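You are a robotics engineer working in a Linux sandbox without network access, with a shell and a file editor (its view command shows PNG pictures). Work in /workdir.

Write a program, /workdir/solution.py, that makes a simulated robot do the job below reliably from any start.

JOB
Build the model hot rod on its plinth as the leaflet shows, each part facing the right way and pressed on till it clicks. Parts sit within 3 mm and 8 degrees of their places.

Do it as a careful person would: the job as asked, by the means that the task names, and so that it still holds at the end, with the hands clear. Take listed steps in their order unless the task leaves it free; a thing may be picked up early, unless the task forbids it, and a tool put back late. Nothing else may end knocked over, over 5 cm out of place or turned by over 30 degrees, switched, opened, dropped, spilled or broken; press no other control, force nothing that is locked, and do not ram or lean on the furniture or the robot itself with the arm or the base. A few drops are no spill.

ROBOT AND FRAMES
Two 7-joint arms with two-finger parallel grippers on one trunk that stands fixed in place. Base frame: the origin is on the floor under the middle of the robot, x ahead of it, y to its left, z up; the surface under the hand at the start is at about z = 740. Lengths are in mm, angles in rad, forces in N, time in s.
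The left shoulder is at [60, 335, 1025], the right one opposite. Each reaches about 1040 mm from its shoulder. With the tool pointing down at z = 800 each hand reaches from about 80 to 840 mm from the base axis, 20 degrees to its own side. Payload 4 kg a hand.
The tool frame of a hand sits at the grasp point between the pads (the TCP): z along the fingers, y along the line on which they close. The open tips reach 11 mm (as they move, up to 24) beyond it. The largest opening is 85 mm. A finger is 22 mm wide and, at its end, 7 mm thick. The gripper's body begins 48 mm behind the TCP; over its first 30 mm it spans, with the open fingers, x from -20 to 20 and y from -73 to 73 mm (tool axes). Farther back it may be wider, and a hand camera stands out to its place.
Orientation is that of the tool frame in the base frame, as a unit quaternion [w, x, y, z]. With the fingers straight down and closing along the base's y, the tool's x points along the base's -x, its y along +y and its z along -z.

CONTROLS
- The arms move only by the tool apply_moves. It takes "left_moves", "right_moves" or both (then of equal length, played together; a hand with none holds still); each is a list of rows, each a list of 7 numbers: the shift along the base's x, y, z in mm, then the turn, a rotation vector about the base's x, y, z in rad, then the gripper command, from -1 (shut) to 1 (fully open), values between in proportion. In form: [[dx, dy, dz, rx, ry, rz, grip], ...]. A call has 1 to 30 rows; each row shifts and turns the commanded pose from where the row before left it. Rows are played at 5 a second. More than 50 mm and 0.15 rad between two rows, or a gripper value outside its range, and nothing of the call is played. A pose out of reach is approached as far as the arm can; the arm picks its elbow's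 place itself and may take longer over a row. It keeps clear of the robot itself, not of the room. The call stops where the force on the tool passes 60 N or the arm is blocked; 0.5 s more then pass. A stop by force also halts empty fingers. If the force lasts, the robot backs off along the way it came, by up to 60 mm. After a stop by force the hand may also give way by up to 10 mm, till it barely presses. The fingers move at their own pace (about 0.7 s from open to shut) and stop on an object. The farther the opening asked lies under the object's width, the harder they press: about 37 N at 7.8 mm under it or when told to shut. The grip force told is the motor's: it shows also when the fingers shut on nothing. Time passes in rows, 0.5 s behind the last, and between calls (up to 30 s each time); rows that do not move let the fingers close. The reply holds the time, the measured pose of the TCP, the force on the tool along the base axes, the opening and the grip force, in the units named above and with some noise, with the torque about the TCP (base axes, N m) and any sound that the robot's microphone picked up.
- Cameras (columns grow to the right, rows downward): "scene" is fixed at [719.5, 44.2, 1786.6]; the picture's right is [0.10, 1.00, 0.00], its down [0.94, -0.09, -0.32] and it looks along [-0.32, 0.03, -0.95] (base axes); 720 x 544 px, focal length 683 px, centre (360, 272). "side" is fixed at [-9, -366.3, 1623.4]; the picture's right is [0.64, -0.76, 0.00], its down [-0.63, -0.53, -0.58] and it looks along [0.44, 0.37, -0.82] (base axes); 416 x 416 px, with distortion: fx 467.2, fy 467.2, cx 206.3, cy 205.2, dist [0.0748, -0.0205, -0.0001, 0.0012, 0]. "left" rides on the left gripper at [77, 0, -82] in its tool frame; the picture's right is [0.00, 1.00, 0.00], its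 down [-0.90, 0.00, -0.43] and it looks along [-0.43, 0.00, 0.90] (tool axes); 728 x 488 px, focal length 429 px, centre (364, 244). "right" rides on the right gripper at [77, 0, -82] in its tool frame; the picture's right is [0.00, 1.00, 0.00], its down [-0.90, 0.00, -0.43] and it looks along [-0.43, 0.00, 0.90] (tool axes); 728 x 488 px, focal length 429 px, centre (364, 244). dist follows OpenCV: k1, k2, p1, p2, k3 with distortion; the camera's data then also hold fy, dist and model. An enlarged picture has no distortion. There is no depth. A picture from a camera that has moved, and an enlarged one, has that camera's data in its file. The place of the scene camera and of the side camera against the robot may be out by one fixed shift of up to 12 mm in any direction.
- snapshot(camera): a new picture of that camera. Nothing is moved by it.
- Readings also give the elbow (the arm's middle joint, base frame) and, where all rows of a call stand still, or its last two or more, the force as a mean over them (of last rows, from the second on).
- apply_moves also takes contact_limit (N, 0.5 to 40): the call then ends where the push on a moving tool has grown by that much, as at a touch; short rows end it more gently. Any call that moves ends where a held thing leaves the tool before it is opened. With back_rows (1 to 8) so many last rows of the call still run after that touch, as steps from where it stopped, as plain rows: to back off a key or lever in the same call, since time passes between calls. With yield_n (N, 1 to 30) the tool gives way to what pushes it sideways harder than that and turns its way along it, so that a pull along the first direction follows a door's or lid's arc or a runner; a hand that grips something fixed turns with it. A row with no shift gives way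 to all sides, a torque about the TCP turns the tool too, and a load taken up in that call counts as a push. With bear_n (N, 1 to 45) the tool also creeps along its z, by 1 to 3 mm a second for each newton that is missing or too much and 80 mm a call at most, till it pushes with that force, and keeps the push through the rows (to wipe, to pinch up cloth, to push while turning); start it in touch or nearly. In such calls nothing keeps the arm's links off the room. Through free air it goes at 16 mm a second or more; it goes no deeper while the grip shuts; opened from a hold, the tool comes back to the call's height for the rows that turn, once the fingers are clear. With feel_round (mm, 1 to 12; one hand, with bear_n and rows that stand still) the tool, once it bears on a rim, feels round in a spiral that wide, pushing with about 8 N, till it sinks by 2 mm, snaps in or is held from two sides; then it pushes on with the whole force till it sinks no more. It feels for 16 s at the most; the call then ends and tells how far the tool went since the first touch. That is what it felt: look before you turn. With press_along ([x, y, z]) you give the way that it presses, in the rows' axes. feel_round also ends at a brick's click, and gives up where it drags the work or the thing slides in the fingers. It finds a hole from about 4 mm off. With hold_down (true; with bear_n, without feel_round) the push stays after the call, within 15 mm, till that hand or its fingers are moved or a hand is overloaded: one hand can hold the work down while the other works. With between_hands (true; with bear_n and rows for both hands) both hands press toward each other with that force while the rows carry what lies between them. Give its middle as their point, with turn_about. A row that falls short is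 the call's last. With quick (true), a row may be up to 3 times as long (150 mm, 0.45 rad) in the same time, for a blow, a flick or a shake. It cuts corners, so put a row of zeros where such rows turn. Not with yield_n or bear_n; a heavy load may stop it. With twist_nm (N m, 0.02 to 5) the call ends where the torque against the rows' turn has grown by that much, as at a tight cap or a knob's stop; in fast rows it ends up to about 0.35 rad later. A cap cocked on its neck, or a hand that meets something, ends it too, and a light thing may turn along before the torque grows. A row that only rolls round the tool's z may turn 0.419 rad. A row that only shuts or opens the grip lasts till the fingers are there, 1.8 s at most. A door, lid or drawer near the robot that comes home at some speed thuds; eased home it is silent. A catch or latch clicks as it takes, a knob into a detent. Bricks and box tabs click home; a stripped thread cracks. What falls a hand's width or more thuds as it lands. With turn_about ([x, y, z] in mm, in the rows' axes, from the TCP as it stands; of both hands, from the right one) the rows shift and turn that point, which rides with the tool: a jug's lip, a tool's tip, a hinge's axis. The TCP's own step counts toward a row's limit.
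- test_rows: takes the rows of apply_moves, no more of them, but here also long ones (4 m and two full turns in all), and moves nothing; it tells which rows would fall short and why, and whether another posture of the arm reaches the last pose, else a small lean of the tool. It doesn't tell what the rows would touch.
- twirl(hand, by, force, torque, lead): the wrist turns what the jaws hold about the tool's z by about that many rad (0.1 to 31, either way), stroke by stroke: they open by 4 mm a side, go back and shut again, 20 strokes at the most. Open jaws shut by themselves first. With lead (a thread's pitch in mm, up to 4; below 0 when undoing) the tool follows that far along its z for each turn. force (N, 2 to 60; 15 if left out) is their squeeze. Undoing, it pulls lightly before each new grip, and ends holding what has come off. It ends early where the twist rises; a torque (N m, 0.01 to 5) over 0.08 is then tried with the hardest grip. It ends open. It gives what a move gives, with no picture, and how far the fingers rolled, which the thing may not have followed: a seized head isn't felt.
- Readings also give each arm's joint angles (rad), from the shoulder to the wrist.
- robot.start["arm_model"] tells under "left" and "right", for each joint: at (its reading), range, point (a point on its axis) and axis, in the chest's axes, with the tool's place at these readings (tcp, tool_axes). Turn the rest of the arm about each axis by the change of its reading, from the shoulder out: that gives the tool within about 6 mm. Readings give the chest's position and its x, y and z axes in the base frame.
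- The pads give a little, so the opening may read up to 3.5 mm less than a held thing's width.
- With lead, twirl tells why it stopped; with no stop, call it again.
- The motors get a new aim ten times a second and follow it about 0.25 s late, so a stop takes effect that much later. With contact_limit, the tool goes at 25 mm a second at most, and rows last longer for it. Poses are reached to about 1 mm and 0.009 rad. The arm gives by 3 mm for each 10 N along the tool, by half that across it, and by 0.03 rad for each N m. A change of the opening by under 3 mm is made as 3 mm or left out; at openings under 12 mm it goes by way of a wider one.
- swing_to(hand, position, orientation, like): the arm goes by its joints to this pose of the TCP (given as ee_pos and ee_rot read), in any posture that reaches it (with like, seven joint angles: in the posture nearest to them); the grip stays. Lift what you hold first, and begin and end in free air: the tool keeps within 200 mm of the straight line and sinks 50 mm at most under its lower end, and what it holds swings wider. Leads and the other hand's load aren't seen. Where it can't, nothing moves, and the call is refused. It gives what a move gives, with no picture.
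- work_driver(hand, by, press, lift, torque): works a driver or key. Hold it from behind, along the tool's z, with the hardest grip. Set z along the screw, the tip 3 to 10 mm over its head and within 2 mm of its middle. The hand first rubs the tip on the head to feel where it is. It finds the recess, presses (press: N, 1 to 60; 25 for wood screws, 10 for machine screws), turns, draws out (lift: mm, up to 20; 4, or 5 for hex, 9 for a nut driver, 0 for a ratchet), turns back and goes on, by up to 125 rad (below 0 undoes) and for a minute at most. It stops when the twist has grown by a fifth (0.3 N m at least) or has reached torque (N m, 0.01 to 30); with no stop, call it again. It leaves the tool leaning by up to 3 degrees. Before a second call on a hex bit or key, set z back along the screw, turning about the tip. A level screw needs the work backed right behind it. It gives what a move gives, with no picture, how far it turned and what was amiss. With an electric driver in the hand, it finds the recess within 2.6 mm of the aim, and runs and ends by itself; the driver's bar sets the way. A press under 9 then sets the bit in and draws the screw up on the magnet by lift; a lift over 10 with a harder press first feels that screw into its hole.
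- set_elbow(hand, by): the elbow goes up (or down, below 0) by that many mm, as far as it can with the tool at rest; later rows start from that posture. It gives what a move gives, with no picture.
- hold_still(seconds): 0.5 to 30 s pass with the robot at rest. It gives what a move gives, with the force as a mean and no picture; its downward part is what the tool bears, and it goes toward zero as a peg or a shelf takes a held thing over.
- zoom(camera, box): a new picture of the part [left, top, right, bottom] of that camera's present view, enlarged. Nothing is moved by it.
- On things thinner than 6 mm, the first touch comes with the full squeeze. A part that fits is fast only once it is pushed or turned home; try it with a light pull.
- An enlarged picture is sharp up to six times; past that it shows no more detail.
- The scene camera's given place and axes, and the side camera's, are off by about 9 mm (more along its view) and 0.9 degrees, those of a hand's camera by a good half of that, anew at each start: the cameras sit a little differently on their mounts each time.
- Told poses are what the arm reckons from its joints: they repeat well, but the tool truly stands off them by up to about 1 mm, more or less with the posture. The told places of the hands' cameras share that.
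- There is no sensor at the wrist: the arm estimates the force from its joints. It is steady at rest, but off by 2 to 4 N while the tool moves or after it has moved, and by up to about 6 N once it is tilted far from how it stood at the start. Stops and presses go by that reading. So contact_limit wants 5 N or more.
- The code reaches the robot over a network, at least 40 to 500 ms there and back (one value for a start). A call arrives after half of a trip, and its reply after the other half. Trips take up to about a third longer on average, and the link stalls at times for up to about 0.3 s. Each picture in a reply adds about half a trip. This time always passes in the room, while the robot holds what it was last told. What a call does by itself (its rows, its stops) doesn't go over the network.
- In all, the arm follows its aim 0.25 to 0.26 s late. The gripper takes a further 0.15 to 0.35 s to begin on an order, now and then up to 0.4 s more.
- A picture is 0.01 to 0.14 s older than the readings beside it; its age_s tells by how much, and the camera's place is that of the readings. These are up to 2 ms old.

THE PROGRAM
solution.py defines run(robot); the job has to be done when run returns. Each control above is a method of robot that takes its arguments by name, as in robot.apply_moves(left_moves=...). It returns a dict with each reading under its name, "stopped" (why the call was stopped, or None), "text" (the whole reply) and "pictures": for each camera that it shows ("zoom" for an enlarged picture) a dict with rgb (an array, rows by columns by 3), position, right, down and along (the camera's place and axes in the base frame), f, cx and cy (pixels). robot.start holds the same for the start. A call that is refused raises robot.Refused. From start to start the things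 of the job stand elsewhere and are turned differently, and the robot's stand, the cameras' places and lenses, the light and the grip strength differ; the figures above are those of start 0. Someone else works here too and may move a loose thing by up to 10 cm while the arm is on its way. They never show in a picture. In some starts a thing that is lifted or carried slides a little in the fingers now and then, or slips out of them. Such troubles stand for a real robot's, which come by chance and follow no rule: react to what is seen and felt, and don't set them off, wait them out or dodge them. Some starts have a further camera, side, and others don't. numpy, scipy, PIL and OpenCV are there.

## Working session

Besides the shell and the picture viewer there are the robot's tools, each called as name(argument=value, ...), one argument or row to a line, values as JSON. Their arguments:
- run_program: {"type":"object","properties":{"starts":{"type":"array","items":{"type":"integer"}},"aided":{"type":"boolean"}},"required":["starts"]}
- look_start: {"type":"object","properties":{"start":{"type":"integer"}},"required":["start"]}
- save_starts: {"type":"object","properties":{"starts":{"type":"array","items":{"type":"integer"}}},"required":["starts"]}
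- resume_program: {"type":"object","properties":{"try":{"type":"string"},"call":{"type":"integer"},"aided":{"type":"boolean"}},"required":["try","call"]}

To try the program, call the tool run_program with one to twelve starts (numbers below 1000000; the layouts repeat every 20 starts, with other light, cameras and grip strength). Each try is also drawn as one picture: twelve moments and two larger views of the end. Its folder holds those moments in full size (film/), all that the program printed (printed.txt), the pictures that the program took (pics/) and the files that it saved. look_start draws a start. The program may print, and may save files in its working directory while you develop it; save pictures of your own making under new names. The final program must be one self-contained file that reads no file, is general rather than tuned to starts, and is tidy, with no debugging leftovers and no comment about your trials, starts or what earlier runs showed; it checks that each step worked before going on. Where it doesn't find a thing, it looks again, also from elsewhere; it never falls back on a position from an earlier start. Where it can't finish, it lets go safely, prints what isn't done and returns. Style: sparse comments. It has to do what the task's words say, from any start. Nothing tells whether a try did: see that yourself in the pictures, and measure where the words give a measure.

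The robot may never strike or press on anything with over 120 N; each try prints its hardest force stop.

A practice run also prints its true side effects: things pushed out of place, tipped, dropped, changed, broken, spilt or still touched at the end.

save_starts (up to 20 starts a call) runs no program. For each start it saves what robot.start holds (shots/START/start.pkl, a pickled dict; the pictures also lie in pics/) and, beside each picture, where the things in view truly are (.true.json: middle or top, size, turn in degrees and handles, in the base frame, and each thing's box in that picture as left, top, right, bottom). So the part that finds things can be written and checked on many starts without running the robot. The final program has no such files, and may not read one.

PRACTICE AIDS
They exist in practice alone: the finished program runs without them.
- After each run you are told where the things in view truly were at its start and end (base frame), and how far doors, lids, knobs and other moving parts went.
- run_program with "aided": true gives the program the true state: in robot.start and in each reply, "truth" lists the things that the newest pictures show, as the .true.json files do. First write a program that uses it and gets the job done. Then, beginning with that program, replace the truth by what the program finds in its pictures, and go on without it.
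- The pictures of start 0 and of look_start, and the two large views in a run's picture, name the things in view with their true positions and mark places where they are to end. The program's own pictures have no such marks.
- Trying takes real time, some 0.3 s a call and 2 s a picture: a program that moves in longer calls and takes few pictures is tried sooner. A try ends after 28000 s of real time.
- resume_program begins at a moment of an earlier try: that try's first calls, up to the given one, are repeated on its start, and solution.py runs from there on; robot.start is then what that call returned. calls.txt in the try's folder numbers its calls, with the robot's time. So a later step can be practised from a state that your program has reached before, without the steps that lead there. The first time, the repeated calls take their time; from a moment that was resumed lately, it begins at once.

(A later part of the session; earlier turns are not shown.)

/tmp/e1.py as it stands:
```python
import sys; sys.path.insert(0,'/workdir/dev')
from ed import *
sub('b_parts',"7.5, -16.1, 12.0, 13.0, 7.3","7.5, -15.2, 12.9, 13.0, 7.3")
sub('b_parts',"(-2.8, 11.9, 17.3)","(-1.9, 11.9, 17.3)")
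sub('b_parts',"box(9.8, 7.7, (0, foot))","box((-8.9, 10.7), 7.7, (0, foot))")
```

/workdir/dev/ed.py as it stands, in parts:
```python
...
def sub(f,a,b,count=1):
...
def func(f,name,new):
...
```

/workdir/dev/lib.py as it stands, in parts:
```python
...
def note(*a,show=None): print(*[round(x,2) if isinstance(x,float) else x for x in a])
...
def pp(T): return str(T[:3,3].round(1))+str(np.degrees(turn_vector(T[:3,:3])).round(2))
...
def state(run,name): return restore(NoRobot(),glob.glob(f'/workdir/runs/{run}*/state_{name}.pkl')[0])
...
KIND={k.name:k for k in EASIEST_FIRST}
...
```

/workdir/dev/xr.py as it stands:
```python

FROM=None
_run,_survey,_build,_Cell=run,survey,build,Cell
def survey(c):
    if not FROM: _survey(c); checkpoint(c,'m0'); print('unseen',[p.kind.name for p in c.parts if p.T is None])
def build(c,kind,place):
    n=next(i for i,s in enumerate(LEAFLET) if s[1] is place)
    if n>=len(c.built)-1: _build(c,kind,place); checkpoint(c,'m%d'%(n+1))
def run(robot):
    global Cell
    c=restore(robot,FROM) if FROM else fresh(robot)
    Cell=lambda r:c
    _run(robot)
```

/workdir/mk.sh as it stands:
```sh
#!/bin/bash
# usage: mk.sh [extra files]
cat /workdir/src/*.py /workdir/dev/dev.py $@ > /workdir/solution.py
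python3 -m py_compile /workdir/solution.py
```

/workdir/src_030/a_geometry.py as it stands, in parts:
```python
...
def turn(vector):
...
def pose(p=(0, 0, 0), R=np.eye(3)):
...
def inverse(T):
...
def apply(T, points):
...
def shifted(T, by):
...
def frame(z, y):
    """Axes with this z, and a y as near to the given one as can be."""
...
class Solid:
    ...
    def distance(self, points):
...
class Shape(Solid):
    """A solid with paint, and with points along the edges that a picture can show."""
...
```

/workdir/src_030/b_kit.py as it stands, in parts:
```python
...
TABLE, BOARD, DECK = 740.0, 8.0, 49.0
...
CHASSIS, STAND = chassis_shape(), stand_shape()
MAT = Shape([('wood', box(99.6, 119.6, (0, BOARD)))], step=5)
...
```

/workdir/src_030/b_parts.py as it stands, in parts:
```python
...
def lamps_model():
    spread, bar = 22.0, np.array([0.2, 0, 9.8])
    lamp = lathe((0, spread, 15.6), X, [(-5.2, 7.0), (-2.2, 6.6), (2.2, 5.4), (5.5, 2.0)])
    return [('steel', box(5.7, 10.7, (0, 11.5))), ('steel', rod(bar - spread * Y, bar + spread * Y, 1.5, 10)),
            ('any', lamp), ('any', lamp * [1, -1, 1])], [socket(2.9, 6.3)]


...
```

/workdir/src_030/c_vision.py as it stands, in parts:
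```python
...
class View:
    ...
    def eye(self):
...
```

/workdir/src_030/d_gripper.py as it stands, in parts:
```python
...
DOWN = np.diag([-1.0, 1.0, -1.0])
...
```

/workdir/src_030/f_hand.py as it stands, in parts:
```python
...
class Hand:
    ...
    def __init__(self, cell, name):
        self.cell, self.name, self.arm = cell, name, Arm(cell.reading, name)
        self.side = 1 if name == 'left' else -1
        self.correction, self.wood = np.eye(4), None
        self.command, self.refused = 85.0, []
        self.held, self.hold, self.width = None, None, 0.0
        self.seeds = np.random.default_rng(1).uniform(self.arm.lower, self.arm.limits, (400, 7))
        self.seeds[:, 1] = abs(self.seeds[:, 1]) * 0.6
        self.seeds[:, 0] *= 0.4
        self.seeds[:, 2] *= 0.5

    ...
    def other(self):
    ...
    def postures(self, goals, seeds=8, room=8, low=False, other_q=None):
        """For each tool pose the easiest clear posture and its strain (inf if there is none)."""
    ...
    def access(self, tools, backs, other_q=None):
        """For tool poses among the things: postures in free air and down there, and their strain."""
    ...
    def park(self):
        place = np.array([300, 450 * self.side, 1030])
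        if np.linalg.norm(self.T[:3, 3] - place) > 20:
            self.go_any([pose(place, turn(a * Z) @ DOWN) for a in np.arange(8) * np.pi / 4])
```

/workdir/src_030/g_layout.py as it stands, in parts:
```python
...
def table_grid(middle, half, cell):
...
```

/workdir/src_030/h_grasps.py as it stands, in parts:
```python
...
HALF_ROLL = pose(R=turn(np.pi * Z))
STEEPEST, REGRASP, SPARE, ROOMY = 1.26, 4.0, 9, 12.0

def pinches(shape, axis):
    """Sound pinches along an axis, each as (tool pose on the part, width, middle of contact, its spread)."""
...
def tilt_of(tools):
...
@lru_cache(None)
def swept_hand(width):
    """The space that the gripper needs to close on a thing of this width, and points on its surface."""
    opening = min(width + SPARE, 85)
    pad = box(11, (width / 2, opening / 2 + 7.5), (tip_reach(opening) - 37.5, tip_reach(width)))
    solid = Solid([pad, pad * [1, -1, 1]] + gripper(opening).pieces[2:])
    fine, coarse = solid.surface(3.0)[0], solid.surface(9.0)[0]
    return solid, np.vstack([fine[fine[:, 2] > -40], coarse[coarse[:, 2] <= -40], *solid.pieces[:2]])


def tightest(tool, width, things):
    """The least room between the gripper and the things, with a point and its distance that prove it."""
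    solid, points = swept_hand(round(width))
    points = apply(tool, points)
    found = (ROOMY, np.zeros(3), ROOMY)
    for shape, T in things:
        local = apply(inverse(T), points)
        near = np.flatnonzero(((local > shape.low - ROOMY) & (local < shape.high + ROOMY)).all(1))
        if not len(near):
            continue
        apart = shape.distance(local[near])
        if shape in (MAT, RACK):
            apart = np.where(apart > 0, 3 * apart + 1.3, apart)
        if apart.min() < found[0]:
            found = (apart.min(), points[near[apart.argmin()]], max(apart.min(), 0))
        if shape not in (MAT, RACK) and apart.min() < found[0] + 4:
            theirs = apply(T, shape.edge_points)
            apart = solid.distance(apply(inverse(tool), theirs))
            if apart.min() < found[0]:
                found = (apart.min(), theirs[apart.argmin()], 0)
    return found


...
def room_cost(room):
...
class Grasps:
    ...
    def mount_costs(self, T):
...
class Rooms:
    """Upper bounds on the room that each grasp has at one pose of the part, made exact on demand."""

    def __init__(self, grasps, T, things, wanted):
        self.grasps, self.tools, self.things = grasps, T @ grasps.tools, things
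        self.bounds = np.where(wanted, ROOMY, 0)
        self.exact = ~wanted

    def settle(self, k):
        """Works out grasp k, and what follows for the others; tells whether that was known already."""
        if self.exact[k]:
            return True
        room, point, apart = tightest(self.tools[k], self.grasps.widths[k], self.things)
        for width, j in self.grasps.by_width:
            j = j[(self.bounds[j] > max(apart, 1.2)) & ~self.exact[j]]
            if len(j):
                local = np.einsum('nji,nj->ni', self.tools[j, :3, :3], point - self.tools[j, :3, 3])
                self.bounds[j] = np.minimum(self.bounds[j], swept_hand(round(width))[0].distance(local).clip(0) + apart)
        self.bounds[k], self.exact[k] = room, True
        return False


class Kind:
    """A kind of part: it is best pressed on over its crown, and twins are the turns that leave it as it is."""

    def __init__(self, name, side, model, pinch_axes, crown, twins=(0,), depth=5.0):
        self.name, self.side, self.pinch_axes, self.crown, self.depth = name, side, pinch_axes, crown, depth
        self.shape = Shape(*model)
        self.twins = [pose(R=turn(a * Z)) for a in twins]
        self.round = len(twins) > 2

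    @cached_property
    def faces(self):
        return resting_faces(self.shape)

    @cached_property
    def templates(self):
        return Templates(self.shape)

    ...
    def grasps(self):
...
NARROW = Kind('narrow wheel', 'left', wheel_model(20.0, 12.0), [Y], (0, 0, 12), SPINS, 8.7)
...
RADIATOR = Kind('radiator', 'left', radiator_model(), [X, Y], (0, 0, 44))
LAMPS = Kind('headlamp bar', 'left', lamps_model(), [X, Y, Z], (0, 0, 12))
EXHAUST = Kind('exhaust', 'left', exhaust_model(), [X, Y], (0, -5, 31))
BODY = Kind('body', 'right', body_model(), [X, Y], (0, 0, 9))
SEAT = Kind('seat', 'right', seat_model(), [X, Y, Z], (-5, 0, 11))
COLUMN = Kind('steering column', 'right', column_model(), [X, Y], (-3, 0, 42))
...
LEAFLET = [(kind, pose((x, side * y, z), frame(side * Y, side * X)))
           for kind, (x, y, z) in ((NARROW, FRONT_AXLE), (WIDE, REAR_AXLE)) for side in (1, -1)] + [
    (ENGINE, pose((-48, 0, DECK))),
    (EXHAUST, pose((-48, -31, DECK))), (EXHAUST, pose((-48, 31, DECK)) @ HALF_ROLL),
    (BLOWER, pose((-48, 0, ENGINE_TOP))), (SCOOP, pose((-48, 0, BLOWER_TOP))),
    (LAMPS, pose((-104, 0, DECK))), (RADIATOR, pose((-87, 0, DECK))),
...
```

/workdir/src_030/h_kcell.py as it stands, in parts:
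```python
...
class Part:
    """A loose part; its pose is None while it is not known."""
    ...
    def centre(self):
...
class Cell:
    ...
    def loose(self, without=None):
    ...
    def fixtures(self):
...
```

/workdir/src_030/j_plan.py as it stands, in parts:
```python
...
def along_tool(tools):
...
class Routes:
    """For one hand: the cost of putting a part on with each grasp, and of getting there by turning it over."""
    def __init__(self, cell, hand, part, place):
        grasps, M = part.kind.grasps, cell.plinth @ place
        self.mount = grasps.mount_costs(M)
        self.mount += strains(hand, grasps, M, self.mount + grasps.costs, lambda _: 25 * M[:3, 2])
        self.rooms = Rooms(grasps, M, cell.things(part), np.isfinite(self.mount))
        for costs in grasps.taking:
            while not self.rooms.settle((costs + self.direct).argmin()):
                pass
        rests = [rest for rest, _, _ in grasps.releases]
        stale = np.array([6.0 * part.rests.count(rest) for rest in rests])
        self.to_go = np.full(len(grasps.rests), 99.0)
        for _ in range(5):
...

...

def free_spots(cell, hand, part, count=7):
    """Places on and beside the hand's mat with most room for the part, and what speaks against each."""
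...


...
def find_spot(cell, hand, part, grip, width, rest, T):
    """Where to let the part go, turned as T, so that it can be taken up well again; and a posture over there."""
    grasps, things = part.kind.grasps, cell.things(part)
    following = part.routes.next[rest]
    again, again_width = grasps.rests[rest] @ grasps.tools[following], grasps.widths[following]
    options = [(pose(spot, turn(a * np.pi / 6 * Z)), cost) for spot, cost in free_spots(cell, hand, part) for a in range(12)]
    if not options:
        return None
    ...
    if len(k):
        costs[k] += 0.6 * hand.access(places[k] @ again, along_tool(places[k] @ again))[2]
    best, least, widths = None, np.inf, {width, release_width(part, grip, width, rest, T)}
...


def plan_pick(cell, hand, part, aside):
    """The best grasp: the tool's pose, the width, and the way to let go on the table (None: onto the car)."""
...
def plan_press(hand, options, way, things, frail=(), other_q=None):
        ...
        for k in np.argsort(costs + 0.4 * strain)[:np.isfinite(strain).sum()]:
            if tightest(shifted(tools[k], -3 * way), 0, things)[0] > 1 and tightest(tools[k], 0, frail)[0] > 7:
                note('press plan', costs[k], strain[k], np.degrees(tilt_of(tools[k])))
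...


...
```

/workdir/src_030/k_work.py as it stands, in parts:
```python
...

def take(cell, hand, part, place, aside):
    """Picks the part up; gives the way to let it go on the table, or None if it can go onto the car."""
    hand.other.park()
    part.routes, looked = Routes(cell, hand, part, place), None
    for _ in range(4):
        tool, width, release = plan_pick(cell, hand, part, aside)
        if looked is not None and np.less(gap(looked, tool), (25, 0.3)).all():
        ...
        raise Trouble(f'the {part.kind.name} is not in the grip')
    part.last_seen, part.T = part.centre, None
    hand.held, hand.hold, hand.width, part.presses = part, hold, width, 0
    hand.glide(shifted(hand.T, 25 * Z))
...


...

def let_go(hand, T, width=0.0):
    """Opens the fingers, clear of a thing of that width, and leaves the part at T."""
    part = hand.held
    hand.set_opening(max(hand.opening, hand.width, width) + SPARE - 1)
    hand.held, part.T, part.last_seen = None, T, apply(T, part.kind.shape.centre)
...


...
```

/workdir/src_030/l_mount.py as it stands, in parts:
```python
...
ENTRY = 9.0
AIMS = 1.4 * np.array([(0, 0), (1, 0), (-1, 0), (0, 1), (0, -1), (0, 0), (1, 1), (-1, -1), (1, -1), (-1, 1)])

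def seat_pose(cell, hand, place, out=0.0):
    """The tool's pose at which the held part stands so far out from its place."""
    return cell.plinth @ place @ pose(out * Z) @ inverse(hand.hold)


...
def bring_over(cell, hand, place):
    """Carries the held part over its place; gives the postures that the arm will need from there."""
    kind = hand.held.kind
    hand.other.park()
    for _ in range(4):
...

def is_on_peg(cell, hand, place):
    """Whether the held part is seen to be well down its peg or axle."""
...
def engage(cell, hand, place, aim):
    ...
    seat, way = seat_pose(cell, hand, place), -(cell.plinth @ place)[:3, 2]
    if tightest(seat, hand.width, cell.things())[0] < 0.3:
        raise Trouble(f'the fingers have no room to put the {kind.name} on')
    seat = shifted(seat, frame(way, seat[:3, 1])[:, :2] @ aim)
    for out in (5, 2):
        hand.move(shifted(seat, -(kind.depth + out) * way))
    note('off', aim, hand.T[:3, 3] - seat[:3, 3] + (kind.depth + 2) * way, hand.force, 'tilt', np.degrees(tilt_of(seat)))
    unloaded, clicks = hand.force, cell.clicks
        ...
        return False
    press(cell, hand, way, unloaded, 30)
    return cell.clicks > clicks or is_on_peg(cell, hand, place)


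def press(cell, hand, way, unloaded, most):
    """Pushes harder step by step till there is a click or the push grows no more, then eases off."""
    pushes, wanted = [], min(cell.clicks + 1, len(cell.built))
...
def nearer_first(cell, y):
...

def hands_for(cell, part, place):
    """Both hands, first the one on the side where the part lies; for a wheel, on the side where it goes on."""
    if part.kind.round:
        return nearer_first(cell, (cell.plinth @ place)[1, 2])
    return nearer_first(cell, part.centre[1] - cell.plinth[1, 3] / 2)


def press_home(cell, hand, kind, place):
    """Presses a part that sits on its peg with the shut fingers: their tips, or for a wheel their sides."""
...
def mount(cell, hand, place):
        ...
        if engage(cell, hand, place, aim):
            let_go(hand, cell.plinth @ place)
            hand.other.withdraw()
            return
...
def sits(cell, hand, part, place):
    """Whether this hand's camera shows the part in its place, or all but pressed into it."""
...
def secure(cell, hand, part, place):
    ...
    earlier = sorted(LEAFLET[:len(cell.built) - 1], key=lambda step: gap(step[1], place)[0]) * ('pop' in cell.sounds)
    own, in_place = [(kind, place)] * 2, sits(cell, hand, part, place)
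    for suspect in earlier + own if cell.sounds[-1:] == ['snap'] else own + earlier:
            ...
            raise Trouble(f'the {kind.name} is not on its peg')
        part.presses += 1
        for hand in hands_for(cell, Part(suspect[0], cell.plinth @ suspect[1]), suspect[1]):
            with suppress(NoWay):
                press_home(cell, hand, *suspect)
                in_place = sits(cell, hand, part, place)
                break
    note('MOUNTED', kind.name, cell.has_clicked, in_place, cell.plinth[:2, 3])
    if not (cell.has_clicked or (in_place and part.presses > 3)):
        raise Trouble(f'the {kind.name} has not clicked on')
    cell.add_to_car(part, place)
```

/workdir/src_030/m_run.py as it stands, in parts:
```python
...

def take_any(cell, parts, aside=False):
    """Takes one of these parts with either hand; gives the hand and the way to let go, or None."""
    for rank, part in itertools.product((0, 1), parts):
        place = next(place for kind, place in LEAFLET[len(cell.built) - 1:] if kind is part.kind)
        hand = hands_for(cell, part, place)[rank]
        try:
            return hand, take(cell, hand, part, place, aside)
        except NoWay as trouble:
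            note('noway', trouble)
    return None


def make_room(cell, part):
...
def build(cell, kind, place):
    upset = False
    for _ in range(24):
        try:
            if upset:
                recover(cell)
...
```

```bash
cd /workdir && sed -i "s/'b_parts'/'b_parts.py'/" /tmp/e1.py && python3 /tmp/e1.py && cat > /tmp/t23.py <<'E'
import sys; sys.path.insert(0,'/workdir/dev')
from lib import *
k=KIND[sys.argv[1]]; n=[i for i,(kk,_) in enumerate(LEAFLET) if kk is k][0]; M=LEAFLET[n][1]
g=k.grasps; found=[p for a in k.pinch_axes for p in pinches(k.shape,a)]; found+=found
mid=np.array([f[2] for f in found]); sp=np.array([f[3] for f in found]); lever=np.linalg.norm(np.cross(mid*[1,1,0],g.tools[:,:3,1]),axis=1)
things=[(CHASSIS,np.eye(4))]+[(kk.shape,T) for kk,T in LEAFLET[:n]]
m=g.mount_costs(M)+g.costs; tilt=np.degrees(tilt_of(M@g.tools)).round()
for w,j in g.by_width:
  for t0 in np.unique(tilt[j]):
    jj=j[tilt[j]==t0]
    mm=np.full(len(m),np.inf); mm[jj]=m[jj]
    if not np.isfinite(mm.min()): continue
    R=Rooms(g,M,things,np.isfinite(mm))
    while True:
        t=mm+room_cost(R.bounds); i=t.argmin()
        if not np.isfinite(t[i]) or R.settle(i): break
    if np.isfinite(t[i]): print('w%.0f c%.1f (push %.1f, own %.1f) sp%.1f lev%.1f tilt%.0f z%.0f room%.1f'%(w,t[i],g.push_costs[i],g.costs[i],sp[i],lever[i],tilt[i],mid[i][2],R.bounds[i]), g.tools[i][:3,3])
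E
python3 /tmp/t23.py 'headlamp bar'; sed -i 's/(2.2, 5.4), (5.5, 2.0)\])/(2.2, 5.4), (5.2, 2.3)])/; s/box(5.7, 10.7, (0, 11.5))/box(5.85, 10.8, (0, 11.5))/' src/b_parts.py; echo; python3 /tmp/t23.py 'headlamp bar'
```

```text
w11 c30.5 (push 21.0, own 6.9) sp1.8 lev22.0 tilt8 z16 room2.3 [  0.15 -29.51  37.07]
w11 c28.4 (push 21.0, own 4.4) sp1.8 lev22.0 tilt15 z16 room3.9 [ 0.15 27.2  33.6 ]
w11 c14.1 (push 6.1, own 2.4) sp7.5 lev16.3 tilt22 z13 room3.0 [ -0.   -23.78  29.18]
w11 c14.1 (push 6.1, own 2.4) sp7.5 lev16.3 tilt23 z13 room3.0 [-0.   23.78 29.18]
w11 c16.4 (push 4.0, own 2.6) sp7.9 lev11.5 tilt30 z11 room1.7 [ -0.   -18.6   28.63]
w11 c20.2 (push 5.2, own 2.5) sp7.4 lev13.2 tilt38 z12 room2.7 [-0.   19.76 29.54]
w11 c26.0 (push 6.0, own 3.0) sp6.9 lev13.4 tilt45 z12 room3.2 [ -0.   -21.16  30.15]
w57 c27.7 (push 20.9, own 5.4) sp1.8 lev3.2 tilt0 z16 room3.8 [ 5.26 -0.   32.44]
w57 c30.5 (push 22.1, own 7.2) sp1.6 lev2.9 tilt8 z16 room7.1 [-8.77 -0.   34.88]
w57 c28.2 (push 20.9, own 4.8) sp1.8 lev3.2 tilt15 z16 room6.6 [ 0.81 -0.   32.84]
w57 c31.8 (push 21.9, own 5.4) sp1.6 lev3.1 tilt22 z16 room9.1 [-1.23 -0.   34.67]
w57 c34.5 (push 22.5, own 7.5) sp1.6 lev2.8 tilt23 z16 room6.8 [-2.73 -0.   35.56]
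w57 c41.6 (push 24.6, own 9.7) sp1.4 lev3.4 tilt30 z17 room11.5 [-8.88 -0.   34.7 ]
w57 c38.4 (push 21.9, own 5.2) sp1.6 lev3.1 tilt38 z16 room9.1 [-6.08 -0.   34.  ]
w58 c26.6 (push 21.4, own 4.1) sp1.7 lev3.5 tilt0 z15 room4.3 [-8.76 -0.   29.69]
w58 c26.9 (push 21.4, own 4.1) sp1.7 lev3.5 tilt8 z15 room5.0 [-11.48  -0.    28.84]
w58 c28.1 (push 21.4, own 3.8) sp1.7 lev3.5 tilt15 z15 room4.2 [-10.32  -0.    27.01]
w58 c29.9 (push 21.4, own 3.7) sp1.7 lev3.5 tilt22 z15 room5.2 [-12.61  -0.    25.52]
w58 c30.3 (push 21.4, own 3.7) sp1.7 lev3.5 tilt23 z15 room3.7 [-3.72 -0.   28.58]
w58 c32.8 (push 21.4, own 3.7) sp1.7 lev3.5 tilt30 z15 room5.7 [-6.99 -0.   27.91]
w58 c36.6 (push 21.4, own 3.6) sp1.7 lev3.5 tilt38 z15 room5.6 [-7.76 -0.   27.54]
w58 c41.4 (push 21.4, own 3.6) sp1.7 lev3.5 tilt45 z15 room4.7 [-9.66 -0.   25.89]

w10 c28.9 (push 19.9, own 6.4) sp2.0 lev22.0 tilt8 z16 room2.3 [-0.   29.51 37.07]
w10 c26.8 (push 19.6, own 4.2) sp2.1 lev22.0 tilt15 z16 room3.9 [ -0.   -27.2   33.59]
w10 c28.4 (push 19.6, own 4.2) sp2.1 lev22.0 tilt22 z16 room6.5 [ -0.   -28.13  33.38]
w10 c28.4 (push 19.6, own 4.2) sp2.1 lev22.0 tilt23 z16 room6.6 [-0.   28.13 33.38]
w10 c31.1 (push 19.6, own 3.8) sp2.1 lev22.0 tilt30 z16 room6.2 [ -0.   -26.48  32.64]
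w10 c35.1 (push 19.6, own 3.8) sp2.1 lev22.0 tilt38 z16 room5.1 [ -0.   -30.    31.02]
w10 c39.9 (push 19.6, own 3.8) sp2.1 lev22.0 tilt45 z16 room4.6 [ -0.   -31.5   30.28]
w12 c32.9 (push 18.1, own 6.8) sp2.8 lev7.3 tilt22 z9 room1.2 [ -0.   -20.85  28.39]
w12 c32.9 (push 18.1, own 6.8) sp2.8 lev7.3 tilt23 z9 room1.2 [-0.   20.85 28.39]
w12 c32.3 (push 16.0, own 6.5) sp3.1 lev7.1 tilt30 z9 room1.7 [ -0.   -18.6   28.63]
w12 c39.5 (push 19.0, own 7.9) sp2.3 lev8.5 tilt38 z9 room2.7 [-0.   17.85 31.01]
w12 c37.5 (push 12.3, own 5.7) sp2.3 lev2.5 tilt45 z10 room1.2 [ -0.   -12.12  31.33]
w57 c27.7 (push 20.9, own 5.5) sp1.8 lev3.2 tilt0 z16 room3.8 [ 5.23 -0.   32.46]
w57 c27.6 (push 20.9, own 5.2) sp1.8 lev3.2 tilt8 z16 room4.9 [ 3.55 -0.   32.26]
w57 c31.5 (push 21.9, own 7.3) sp1.7 lev4.1 tilt15 z16 room7.9 [-9.74 -0.   33.69]
w57 c31.2 (push 21.5, own 5.2) sp1.7 lev3.2 tilt22 z16 room7.8 [-1.02 -0.   33.33]
w57 c34.6 (push 22.5, own 7.5) sp1.6 lev2.8 tilt23 z16 room6.8 [-2.66 -0.   35.55]
w57 c41.6 (push 24.6, own 9.8) sp1.4 lev3.4 tilt30 z17 room11.5 [-6.05 -0.   36.35]
w57 c37.9 (push 21.5, own 5.1) sp1.7 lev3.2 tilt38 z16 room9.1 [-6.21 -0.   33.93]
w58 c26.6 (push 21.4, own 4.1) sp1.7 lev3.5 tilt0 z15 room4.3 [-8.71 -0.   29.72]
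w58 c26.9 (push 21.4, own 4.1) sp1.7 lev3.5 tilt8 z15 room5.0 [-11.82  -0.    28.83]
w58 c28.1 (push 21.4, own 3.8) sp1.7 lev3.5 tilt15 z15 room4.2 [-10.65  -0.    26.97]
w58 c29.9 (push 21.4, own 3.7) sp1.7 lev3.5 tilt22 z15 room5.3 [-12.85  -0.    25.46]
w58 c30.3 (push 21.4, own 3.7) sp1.7 lev3.5 tilt23 z15 room3.7 [-3.65 -0.   28.61]
w58 c32.8 (push 21.4, own 3.7) sp1.7 lev3.5 tilt30 z15 room5.8 [-5.68 -0.   28.72]
w58 c36.6 (push 21.4, own 3.6) sp1.7 lev3.5 tilt38 z15 room5.6 [-7.88 -0.   27.5 ]
w58 c41.4 (push 21.4, own 3.6) sp1.7 lev3.5 tilt45 z15 room4.8 [-9.71 -0.   25.9 ]
```

```bash
cd /workdir && sed 's/^things=/import lib; lib.SPARE=int(sys.argv[2]); lib.swept_hand.cache_clear(); M=M@pose(R=turn(-np.radians(float(sys.argv[3]))*Y))\nthings=/; s/^for w,j in g.by_width:/for w,j in g.by_width[1:2]:/' /tmp/t23.py > /tmp/t24.py; for a in "4 0" "4 2" "4 4" "4 6"; do echo == $a; python3 /tmp/t24.py 'headlamp bar' $a; done
```

```text
== 4 0
== 4 2
== 4 4
== 4 6
```

```bash
cd /workdir && sed -i 's/g.by_width\[1:2\]/[b for b in g.by_width if b[0]==12]/' /tmp/t24.py; for a in "4 0" "4 2" "4 4" "4 6"; do echo == $a; python3 /tmp/t24.py 'headlamp bar' $a | grep -v 'tilt23'; done
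```

```text
== 4 0
w12 c33.9 (push 21.1, own 7.1) sp1.8 lev9.9 tilt15 z8 room1.2 [-0.   25.28 26.44]
w12 c31.6 (push 18.1, own 6.8) sp2.8 lev7.3 tilt22 z9 room1.8 [ -0.   -20.85  28.39]
w12 c32.3 (push 16.0, own 6.5) sp3.1 lev7.1 tilt30 z9 room1.7 [ -0.   -18.6   28.63]
w12 c39.5 (push 19.0, own 7.9) sp2.3 lev8.5 tilt38 z9 room2.7 [-0.   17.85 31.01]
w12 c29.6 (push 4.9, own 6.2) sp2.3 lev0.5 tilt45 z10 room1.6 [-0.   -9.11 31.72]
== 4 2
w12 c25.8 (push 11.6, own 10.5) sp3.4 lev6.0 tilt8 z11 room1.6 [-0.    4.92 34.71]
w12 c30.1 (push 19.8, own 5.5) sp2.1 lev8.9 tilt15 z8 room1.6 [ -0.   -22.96  27.07]
w12 c26.5 (push 10.4, own 6.3) sp2.6 lev2.8 tilt30 z10 room1.7 [-0.    7.25 33.05]
w12 c23.8 (push 3.7, own 6.2) sp2.4 lev0.2 tilt38 z10 room1.6 [-0.   -6.83 32.46]
w12 c28.9 (push 4.9, own 6.2) sp2.3 lev0.5 tilt45 z10 room2.1 [-0.   -9.11 31.72]
== 4 4
w12 c7.8 (push 0.4, own 4.2) sp6.6 lev0.0 tilt4 z8 room1.6 [-0.    0.   30.19]
w12 c8.7 (push 0.8, own 4.9) sp6.1 lev0.7 tilt8 z9 room2.1 [-0.   -2.05 31.35]
w12 c11.4 (push 1.1, own 6.1) sp4.8 lev0.4 tilt16 z10 room2.1 [-0.   -2.03 32.67]
w12 c18.7 (push 3.2, own 5.9) sp2.9 lev0.5 tilt30 z9 room1.9 [-0.   -4.24 32.65]
w12 c23.3 (push 3.7, own 6.2) sp2.4 lev0.2 tilt38 z10 room1.9 [-0.   -6.83 32.46]
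w12 c28.6 (push 4.9, own 6.2) sp2.3 lev0.5 tilt45 z10 room2.4 [-0.   -9.11 31.72]
== 4 6
w12 c7.1 (push 0.4, own 4.2) sp6.6 lev0.0 tilt6 z8 room2.3 [-0.    0.   30.19]
w12 c8.2 (push 0.8, own 4.9) sp6.1 lev0.7 tilt10 z9 room2.7 [-0.   -2.05 31.35]
w12 c11.0 (push 1.1, own 6.1) sp4.8 lev0.4 tilt16 z10 room2.7 [-0.   -2.03 32.67]
w12 c18.3 (push 3.2, own 5.9) sp2.9 lev0.5 tilt31 z9 room2.4 [-0.   -4.24 32.65]
w12 c23.1 (push 3.7, own 6.2) sp2.4 lev0.2 tilt38 z10 room2.2 [-0.   -6.83 32.46]
w12 c28.4 (push 4.9, own 6.2) sp2.3 lev0.5 tilt45 z10 room2.8 [-0.   -9.11 31.72]
```

```bash
cd /workdir && cat > /tmp/e2.py <<'E'
import sys; sys.path.insert(0,'/workdir/dev')
from ed import *
f='h_grasps.py'
sub(f,"STEEPEST, REGRASP, SPARE, ROOMY = 1.26, 4.0, 9, 12.0","STEEPEST, REGRASP, ROOMY = 1.26, 4.0, 12.0\nSPARE, SNUG = 9, 4  # how much wider than a part the fingers open: as a rule, and at the least")
sub(f,"def swept_hand(width):","def swept_hand(width, spare=SPARE):")
sub(f,"opening = min(width + SPARE, 85)\n    pad","opening = min(width + spare, 85)\n    pad")
sub(f,"def tightest(tool, width, things):","def tightest(tool, width, things, spare=SPARE):")
sub(f,"solid, points = swept_hand(round(width))\n","solid, points = swept_hand(round(width), spare)\n")
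sub(f,"""    def __init__(self, grasps, T, things, wanted):
        self.grasps, self.tools, self.things = grasps, T @ grasps.tools, things""","""    def __init__(self, grasps, T, things, wanted, spare=SPARE):
        self.grasps, self.tools, self.things, self.spare = grasps, T @ grasps.tools, things, spare""")
sub(f,"self.grasps.widths[k], self.things)","self.grasps.widths[k], self.things, self.spare)")
sub(f,"""                self.bounds[j] = np.minimum(self.bounds[j], swept_hand(round(width))[0].distance(local).clip(0) + apart)""",
"""                solid = swept_hand(round(width), self.spare)[0]
                self.bounds[j] = np.minimum(self.bounds[j], solid.distance(local).clip(0) + apart)""")
sub(f,'''    """A kind of part: it is best pressed on over its crown, and twins are the turns that leave it as it is."""

    def __init__(self, name, side, model, pinch_axes, crown, twins=(0,), depth=5.0):
        self.name, self.side, self.pinch_axes, self.crown, self.depth = name, side, pinch_axes, crown, depth
        self.shape = Shape(*model)
''','''    """A kind of part: it is best pressed on over its crown, and twins are the turns that leave it as it is.

    It goes on leaning about its y axis where that keeps the gripper off the parts behind it."""

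    def __init__(self, name, side, model, pinch_axes, crown, twins=(0,), depth=5.0, lean=0.0):
        self.name, self.side, self.pinch_axes, self.crown, self.depth = name, side, pinch_axes, crown, depth
        self.shape, self.lean = Shape(*model), pose(R=turn(lean * Y))
''')
sub(f,"[X, Y, Z], (0, 0, 12))\nEXH","[X, Y, Z], (0, 0, 12), lean=-0.08)\nEXH")
sub(f,"(-5, 0, 11))","(-3, 0, 11))")
f='j_plan.py'
sub(f,"grasps, M = part.kind.grasps, cell.plinth @ place\n","grasps, M = part.kind.grasps, cell.plinth @ place @ part.kind.lean\n")
sub(f,"np.isfinite(self.mount))","np.isfinite(self.mount), SNUG)")
sub(f,"tightest(shifted(tools[k], -3 * way), 0, things)[0] > 1 and tightest(tools[k], 0, frail)[0] > 7","tightest(shifted(tools[k], -3 * way), 0, things, 0)[0] > 1.5 and tightest(tools[k], 0, frail)[0] > 7")
f='l_mount.py'
sub(f,"pose(out * Z) @ inverse(hand.hold)","pose(out * Z) @ hand.held.kind.lean @ inverse(hand.hold)")
sub(f,"tightest(seat, hand.width, cell.things())[0] < 0.3","tightest(seat, hand.width, cell.things(), SNUG)[0] < 0.3")
sub(f,"""            let_go(hand, cell.plinth @ place)
""","""            roomy = tightest(seat_pose(cell, hand, place), hand.width, cell.things())[0] > 0.5
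            let_go(hand, cell.plinth @ place, spare=SPARE - 1 if roomy else SNUG)
""")
f='k_work.py'
sub(f,"def let_go(hand, T, width=0.0):","def let_go(hand, T, width=0.0, spare=SPARE - 1):")
sub(f,"width) + SPARE - 1)","width) + spare)")
E
python3 /tmp/e2.py; sed -i 's/R=Rooms(g,M,things,np.isfinite(mm))/R=Rooms(g,M@k.lean,things,np.isfinite(mm),SNUG)/' /tmp/t7.py /tmp/t23.py; python3 /tmp/t7.py; python3 /tmp/t23.py 'steering column'
```

```text
engine block w40 c2.8 sp6.5 lev0.1 tilt0 z24 room9 | w55 c6.1 sp3.7 lev0.0 tilt0 z9 room3 | w13 c32.8 sp1.5 lev23.2 tilt8 z13 room4 | w8 c34.7 sp1.7 lev3.5 tilt15 z33 room12
exhaust w31 c4.6 sp5.8 lev1.2 tilt0 z20 room4 | w34 c10.4 sp3.4 lev0.1 tilt8 z7 room2
exhaust w31 c4.6 sp5.8 lev1.2 tilt0 z20 room4 | w34 c10.4 sp3.4 lev0.1 tilt8 z7 room2
blower w20 c4.7 sp7.0 lev0.2 tilt0 z10 room3 | w39 c5.2 sp4.2 lev0.0 tilt0 z9 room4 | w29 c24.7 sp3.7 lev9.2 tilt8 z9 room2 | w13 c27.2 sp1.9 lev22.2 tilt0 z8 room2
air scoop w28 c5.0 sp4.1 lev0.0 tilt0 z9 room4 | w25 c19.5 sp3.5 lev8.6 tilt0 z14 room8 | w26 c21.0 sp3.5 lev11.6 tilt0 z13 room6 | w24 c21.0 sp2.9 lev5.8 tilt0 z14 room8
headlamp bar w12 c7.2 sp6.6 lev0.0 tilt0 z8 room2 | w10 c25.4 sp2.1 lev22.0 tilt0 z16 room3 | w58 c26.5 sp1.7 lev3.5 tilt0 z15 room4 | w57 c27.1 sp1.8 lev3.2 tilt0 z16 room4
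radiator w34 c3.4 sp8.3 lev0.0 tilt0 z22 room3 | w12 c20.7 sp4.4 lev12.1 tilt8 z33 room1
body w57 c2.4 sp8.6 lev0.2 tilt0 z19 room9 | w76 c6.8 sp7.2 lev0.0 tilt0 z25 room1
steering column w23 c26.6 sp1.6 lev4.9 tilt0 z37 room6 | w22 c30.8 sp1.4 lev5.2 tilt8 z37 room12
seat w9 c4.0 sp6.6 lev0.0 tilt0 z35 room6 | w22 c12.6 sp6.3 lev13.3 tilt0 z32 room2 | w8 c21.8 sp3.9 lev8.9 tilt8 z32 room2 | w21 c25.5 sp3.9 lev15.5 tilt8 z35 room4
seat w9 c4.4 sp7.0 lev0.0 tilt0 z34 room3 | w8 c21.7 sp3.9 lev8.9 tilt8 z32 room2
windscreen w51 c2.9 sp8.0 lev0.0 tilt0 z17 room4 | w3 c4.3 sp6.4 lev0.0 tilt0 z31 room3 | w11 c13.1 sp6.5 lev11.0 tilt0 z5 room2
tank w24 c3.3 sp6.7 lev0.0 tilt0 z20 room5 | w42 c5.2 sp4.3 lev0.0 tilt0 z19 room2
roll bar w45 c3.8 sp5.3 lev0.0 tilt0 z46 room5 | w5 c4.2 sp6.4 lev0.0 tilt0 z62 room4
w22 c30.8 (push 23.6, own 6.3) sp1.4 lev5.2 tilt8 z37 room12.0 [11.61 -0.   58.99]
w22 c35.5 (push 24.6, own 6.0) sp1.4 lev5.4 tilt23 z36 room4.6 [21.44 -0.   52.24]
w22 c37.7 (push 23.6, own 6.7) sp1.4 lev5.2 tilt30 z37 room9.6 [ 3.29 -0.   59.01]
w22 c39.8 (push 22.2, own 6.4) sp1.6 lev5.0 tilt38 z37 room9.9 [-0.27 -0.   59.08]
w23 c26.6 (push 21.9, own 3.8) sp1.6 lev4.9 tilt0 z37 room5.7 [ 7.72 -0.   50.84]
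w23 c27.0 (push 21.9, own 3.9) sp1.6 lev4.9 tilt8 z37 room6.7 [ 6.81 -0.   52.54]
w23 c28.4 (push 21.9, own 4.0) sp1.6 lev4.9 tilt15 z37 room6.5 [ 3.76 -0.   53.65]
w23 c30.7 (push 21.9, own 4.0) sp1.6 lev4.9 tilt22 z37 room5.6 [ 2.89 -0.   53.52]
w23 c30.7 (push 21.9, own 4.0) sp1.6 lev4.9 tilt23 z37 room5.5 [ 7.7  -0.   53.24]
w23 c33.8 (push 21.9, own 3.9) sp1.6 lev4.9 tilt30 z37 room4.9 [ 0.6  -0.   52.46]
w23 c37.6 (push 21.9, own 4.0) sp1.6 lev4.9 tilt38 z37 room5.1 [-2.09 -0.   52.23]
w23 c42.3 (push 21.9, own 4.1) sp1.6 lev4.9 tilt45 z37 room6.1 [13.51 -0.   52.71]
```

```bash
cd /workdir && cat > /tmp/e3.py <<'E'
import sys; sys.path.insert(0,'/workdir/dev')
from ed import *
f='f_hand.py'
sub(f,"        self.command, self.refused = 85.0, []\n","        self.command, self.refused, self.parked = 85.0, [], self.q\n        self.bias, self.effort = np.zeros(3), 0\n")
sub(f,"for a in np.arange(8) * np.pi / 4])\n","for a in np.arange(8) * np.pi / 4])\n        self.parked = self.q\n")
f='j_plan.py'
sub(f,"""        grasps, M = part.kind.grasps, cell.plinth @ place @ part.kind.lean
""","""        self.hand, grasps, M = hand, part.kind.grasps, cell.plinth @ place @ part.kind.lean
""")
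func(f,'free_spots','''
def free_spots(cell, hand, part, shared, count=7):
    """Places on and beside the hand's mat with most room for the part, and what speaks against each."""
    radius = part.kind.shape.radius
    on_mat = table_grid((0, 0), (MAT.high[:2] - radius) // 15 * 15, 15).reshape(-1, 2)
    beside = table_grid((0, hand.side * (MAT.high[1] + radius + 20)), (60, 0), 20).reshape(-1, 2)
    spots = apply(cell.mats[hand.name], [(*xy, BOARD) for xy in on_mat] + [(*xy, 0) for xy in beside])
    spots[:, 2] = [TABLE + BOARD] * len(on_mat) + [TABLE] * len(beside)
    others = np.vstack([apply(T, shape.edge_points[::3]) for shape, T in cell.fixtures() + cell.loose(part)])
    free = cKDTree(others[:, :2]).query(spots[:, :2])[0] - radius
    costs = np.where(free > 8, 40 / np.clip(free, 8, 70), np.inf) + 0.3 * (spots[:, 2] == TABLE)
    costs += shared * np.maximum(abs(spots[:, 1]) - 150, 0) / 40
    found = []
    while len(found) < count and np.isfinite(costs.min()):
        found.append((spots[costs.argmin()], costs.min()))
        costs[np.linalg.norm(spots - found[-1][0], axis=1) < 35] = np.inf
    return found
''')
sub(f,"""    grasps, things = part.kind.grasps, cell.things(part)
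    following""","""    grasps, things, taker = part.kind.grasps, cell.things(part), part.routes.hand
    following""")
sub(f,"""    options = [(pose(spot, turn(a * np.pi / 6 * Z)), cost) for spot, cost in free_spots(cell, hand, part) for a in range(12)]
""","""    spots = free_spots(cell, hand, part, False) if taker is hand else [
        spot for owner in (hand, taker) for spot in free_spots(cell, owner, part, True)]
    options = [(pose(spot, turn(a * np.pi / 6 * Z)), cost) for spot, cost in spots for a in range(12)]
""")
sub(f,"hand.access(places[k] @ again, along_tool(places[k] @ again))[2]","taker.access(places[k] @ again, along_tool(places[k] @ again), taker.other.parked)[2]")
f='k_work.py'
sub(f,'''def take(cell, hand, part, place, aside):
    """Picks the part up; gives the way to let it go on the table, or None if it can go onto the car."""
    hand.other.park()
    part.routes, looked = Routes(cell, hand, part, place), None
    for _ in range(4):
        tool, width, release = plan_pick(cell, hand, part, aside)''','''def take(cell, hand, builder, part, place, aside):
    """Picks the part up for the builder to put on; gives the way to let it go on the table, or None if it can go on."""
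    hand.other.park()
    builder.other.park()
    part.routes, looked = Routes(cell, builder, part, place), None
    for _ in range(4):
        tool, width, release = plan_pick(cell, hand, part, aside or builder is not hand)''')
sub(f,"    part.last_seen, part.T = part.centre, None\n","    part.last_seen, part.T, builder.effort = part.centre, None, builder.effort + 1\n")
f='l_mount.py'
sub(f,"AIMS = 1.4 * np.array([(0, 0), (1, 0), (-1, 0), (0, 1), (0, -1), (0, 0), (1, 1), (-1, -1), (1, -1), (-1, 1)])",
"AIMS = 1.4 * np.array([(0, 0), (-1, 0), (1, 0), (0, 1), (0, -1), (-2, 0), (2, 0), (-1, 1), (1, -1), (-1, -1), (1, 1)])")
sub(f,"""    seat = shifted(seat, frame(way, seat[:3, 1])[:, :2] @ aim)
""","""    sideways = frame(way, seat[:3, 1])[:, :2]
    seat = shifted(seat, sideways @ (aim + seat[:3, :3] @ hand.bias @ sideways))
""")
sub(f,"""    press(cell, hand, way, unloaded, 30)
    return cell.clicks > clicks or is_on_peg(cell, hand, place)
""","""    press(cell, hand, way, unloaded, 30)
    if cell.clicks <= clicks and not is_on_peg(cell, hand, place):
        return False
    hand.bias = np.clip(hand.bias + 0.6 * sideways @ aim @ seat[:3, :3], -1.5, 1.5)  # the next part is aimed likewise
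    return True
""")
sub(f,"note('off', aim, ","note('off', aim, hand.bias, ")
func(f,'hands_for','''
def hands_for(cell, part, place):
    """Both hands, first the one on the side where the part lies (a wheel: goes on), unless that has long tried in vain."""
    side = (cell.plinth @ place)[1, 2] if part.kind.round else part.centre[1] - cell.plinth[1, 3] / 2
    return sorted(nearer_first(cell, side), key=lambda hand: hand.effort // 12)
''')
sub(f,"""    kind = hand.held.kind
    postures, entry""","""    kind, hand.effort = hand.held.kind, hand.effort + 3
    postures, entry""")
sub(f,"""        part.presses += 1
        for hand in hands_for(cell, Part(suspect[0], cell.plinth @ suspect[1]), suspect[1]):
            with suppress(NoWay):
                press_home(cell, hand, *suspect)
                in_place = sits(cell, hand, part, place)
                break
    note('MOUNTED', kind.name, cell.has_clicked, in_place, cell.plinth[:2, 3])
    if not (cell.has_clicked or (in_place and part.presses > 3)):
""","""        part.presses += 1
        for hand in hands_for(cell, Part(suspect[0], cell.plinth @ suspect[1]), suspect[1]):
            with suppress(NoWay):
                press_home(cell, hand, *suspect)
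                in_place, pressed = sits(cell, hand, part, place), True
                break
    note('MOUNTED', kind.name, cell.has_clicked, in_place, cell.plinth[:2, 3])
    if not (cell.has_clicked or (in_place and pressed and part.presses > 3)):
""")
sub(f,"own, in_place = [(kind, place)] * 2, sits(cell, hand, part, place)","own, in_place, pressed = [(kind, place)] * 2, sits(cell, hand, part, place), False")
f='m_run.py'
func(f,'take_any','''
def take_any(cell, parts, aside=False):
    """Takes one of these parts with either hand; gives the hand and the way to let go, or None."""
    for (holder, builder), part in itertools.product(((0, 0), (1, 0), (1, 1)), parts):
        place = next(place for kind, place in LEAFLET[len(cell.built) - 1:] if kind is part.kind)
        hands = hands_for(cell, part, place)
        try:
            return hands[holder], take(cell, hands[holder], hands[builder], part, place, aside)
        except NoWay as trouble:
            note('noway', trouble)
    return None
''')
sub(f,"""    upset = False
    for _ in range(24):""","""    upset = False
    for hand in cell.hands.values():
        hand.effort = 0
    for _ in range(30):""")
E
python3 /tmp/e3.py; cat > /tmp/t25.py <<'E'
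exec(open('/workdir/dev/lib.py').read())
c=state('030_start15','m1')
L,R=c.hands['left'],c.hands['right']
for h in (L,R):
    place=np.array([300,450*h.side,1030]); q,cost=h.postures(np.array([pose(place,turn(a*Z)@DOWN) for a in np.arange(8)*np.pi/4]),seeds=5,room=25)
    h.parked=q[cost.argmin()]; c.reading[h.name+'_joint angles']=h.parked
p=[p for p in c.parts if p.kind is NARROW][0]; place=LEAFLET[1][1]
t=time.time()
p.routes=Routes(c,R,p,place); print(p.routes.to_go)
tool,w,rel=plan_pick(c,L,p,True); print(time.time()-t)
s=find_spot(c,L,p,inverse(p.T)@tool,w,*p.kind.grasps.releases[rel][:2]); print(pp(s[0]))
for q in c.parts: print(q.kind.name,None if q.T is None else q.centre.round())
E
python3 /tmp/t25.py
```

```text
[21.2  14.87  7.95]
plan narrow wheel left 21.77 up [1. 0. 0.] tilt 22.69 w 39.9 room 12.0 [1. 0. 0.]
2.3922488689422607
[459.4 -69.9 748. ][  0.   0. 180.]
narrow wheel [302. 396. 769.]
wide wheel [ 286. -146.  773.]
wide wheel [293. -56. 773.]
engine block [367. 348. 767.]
exhaust [342. 473. 747.]
exhaust [495. 458. 755.]
blower [407. 426. 758.]
air scoop [517. 527. 752.]
headlamp bar [526. 322. 756.]
radiator [450. 286. 755.]
body [ 423. -131.  766.]
steering column [ 557. -253.  758.]
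seat [ 442. -229.  760.]
seat [ 486. -239.  759.]
windscreen [530. -63. 765.]
tank [ 554. -191.  760.]
roll bar [ 533. -125.  781.]
```

```bash
cd /workdir && ./mk.sh dev/xr.py && cp -r src src_031
```

```text
(no output)
```

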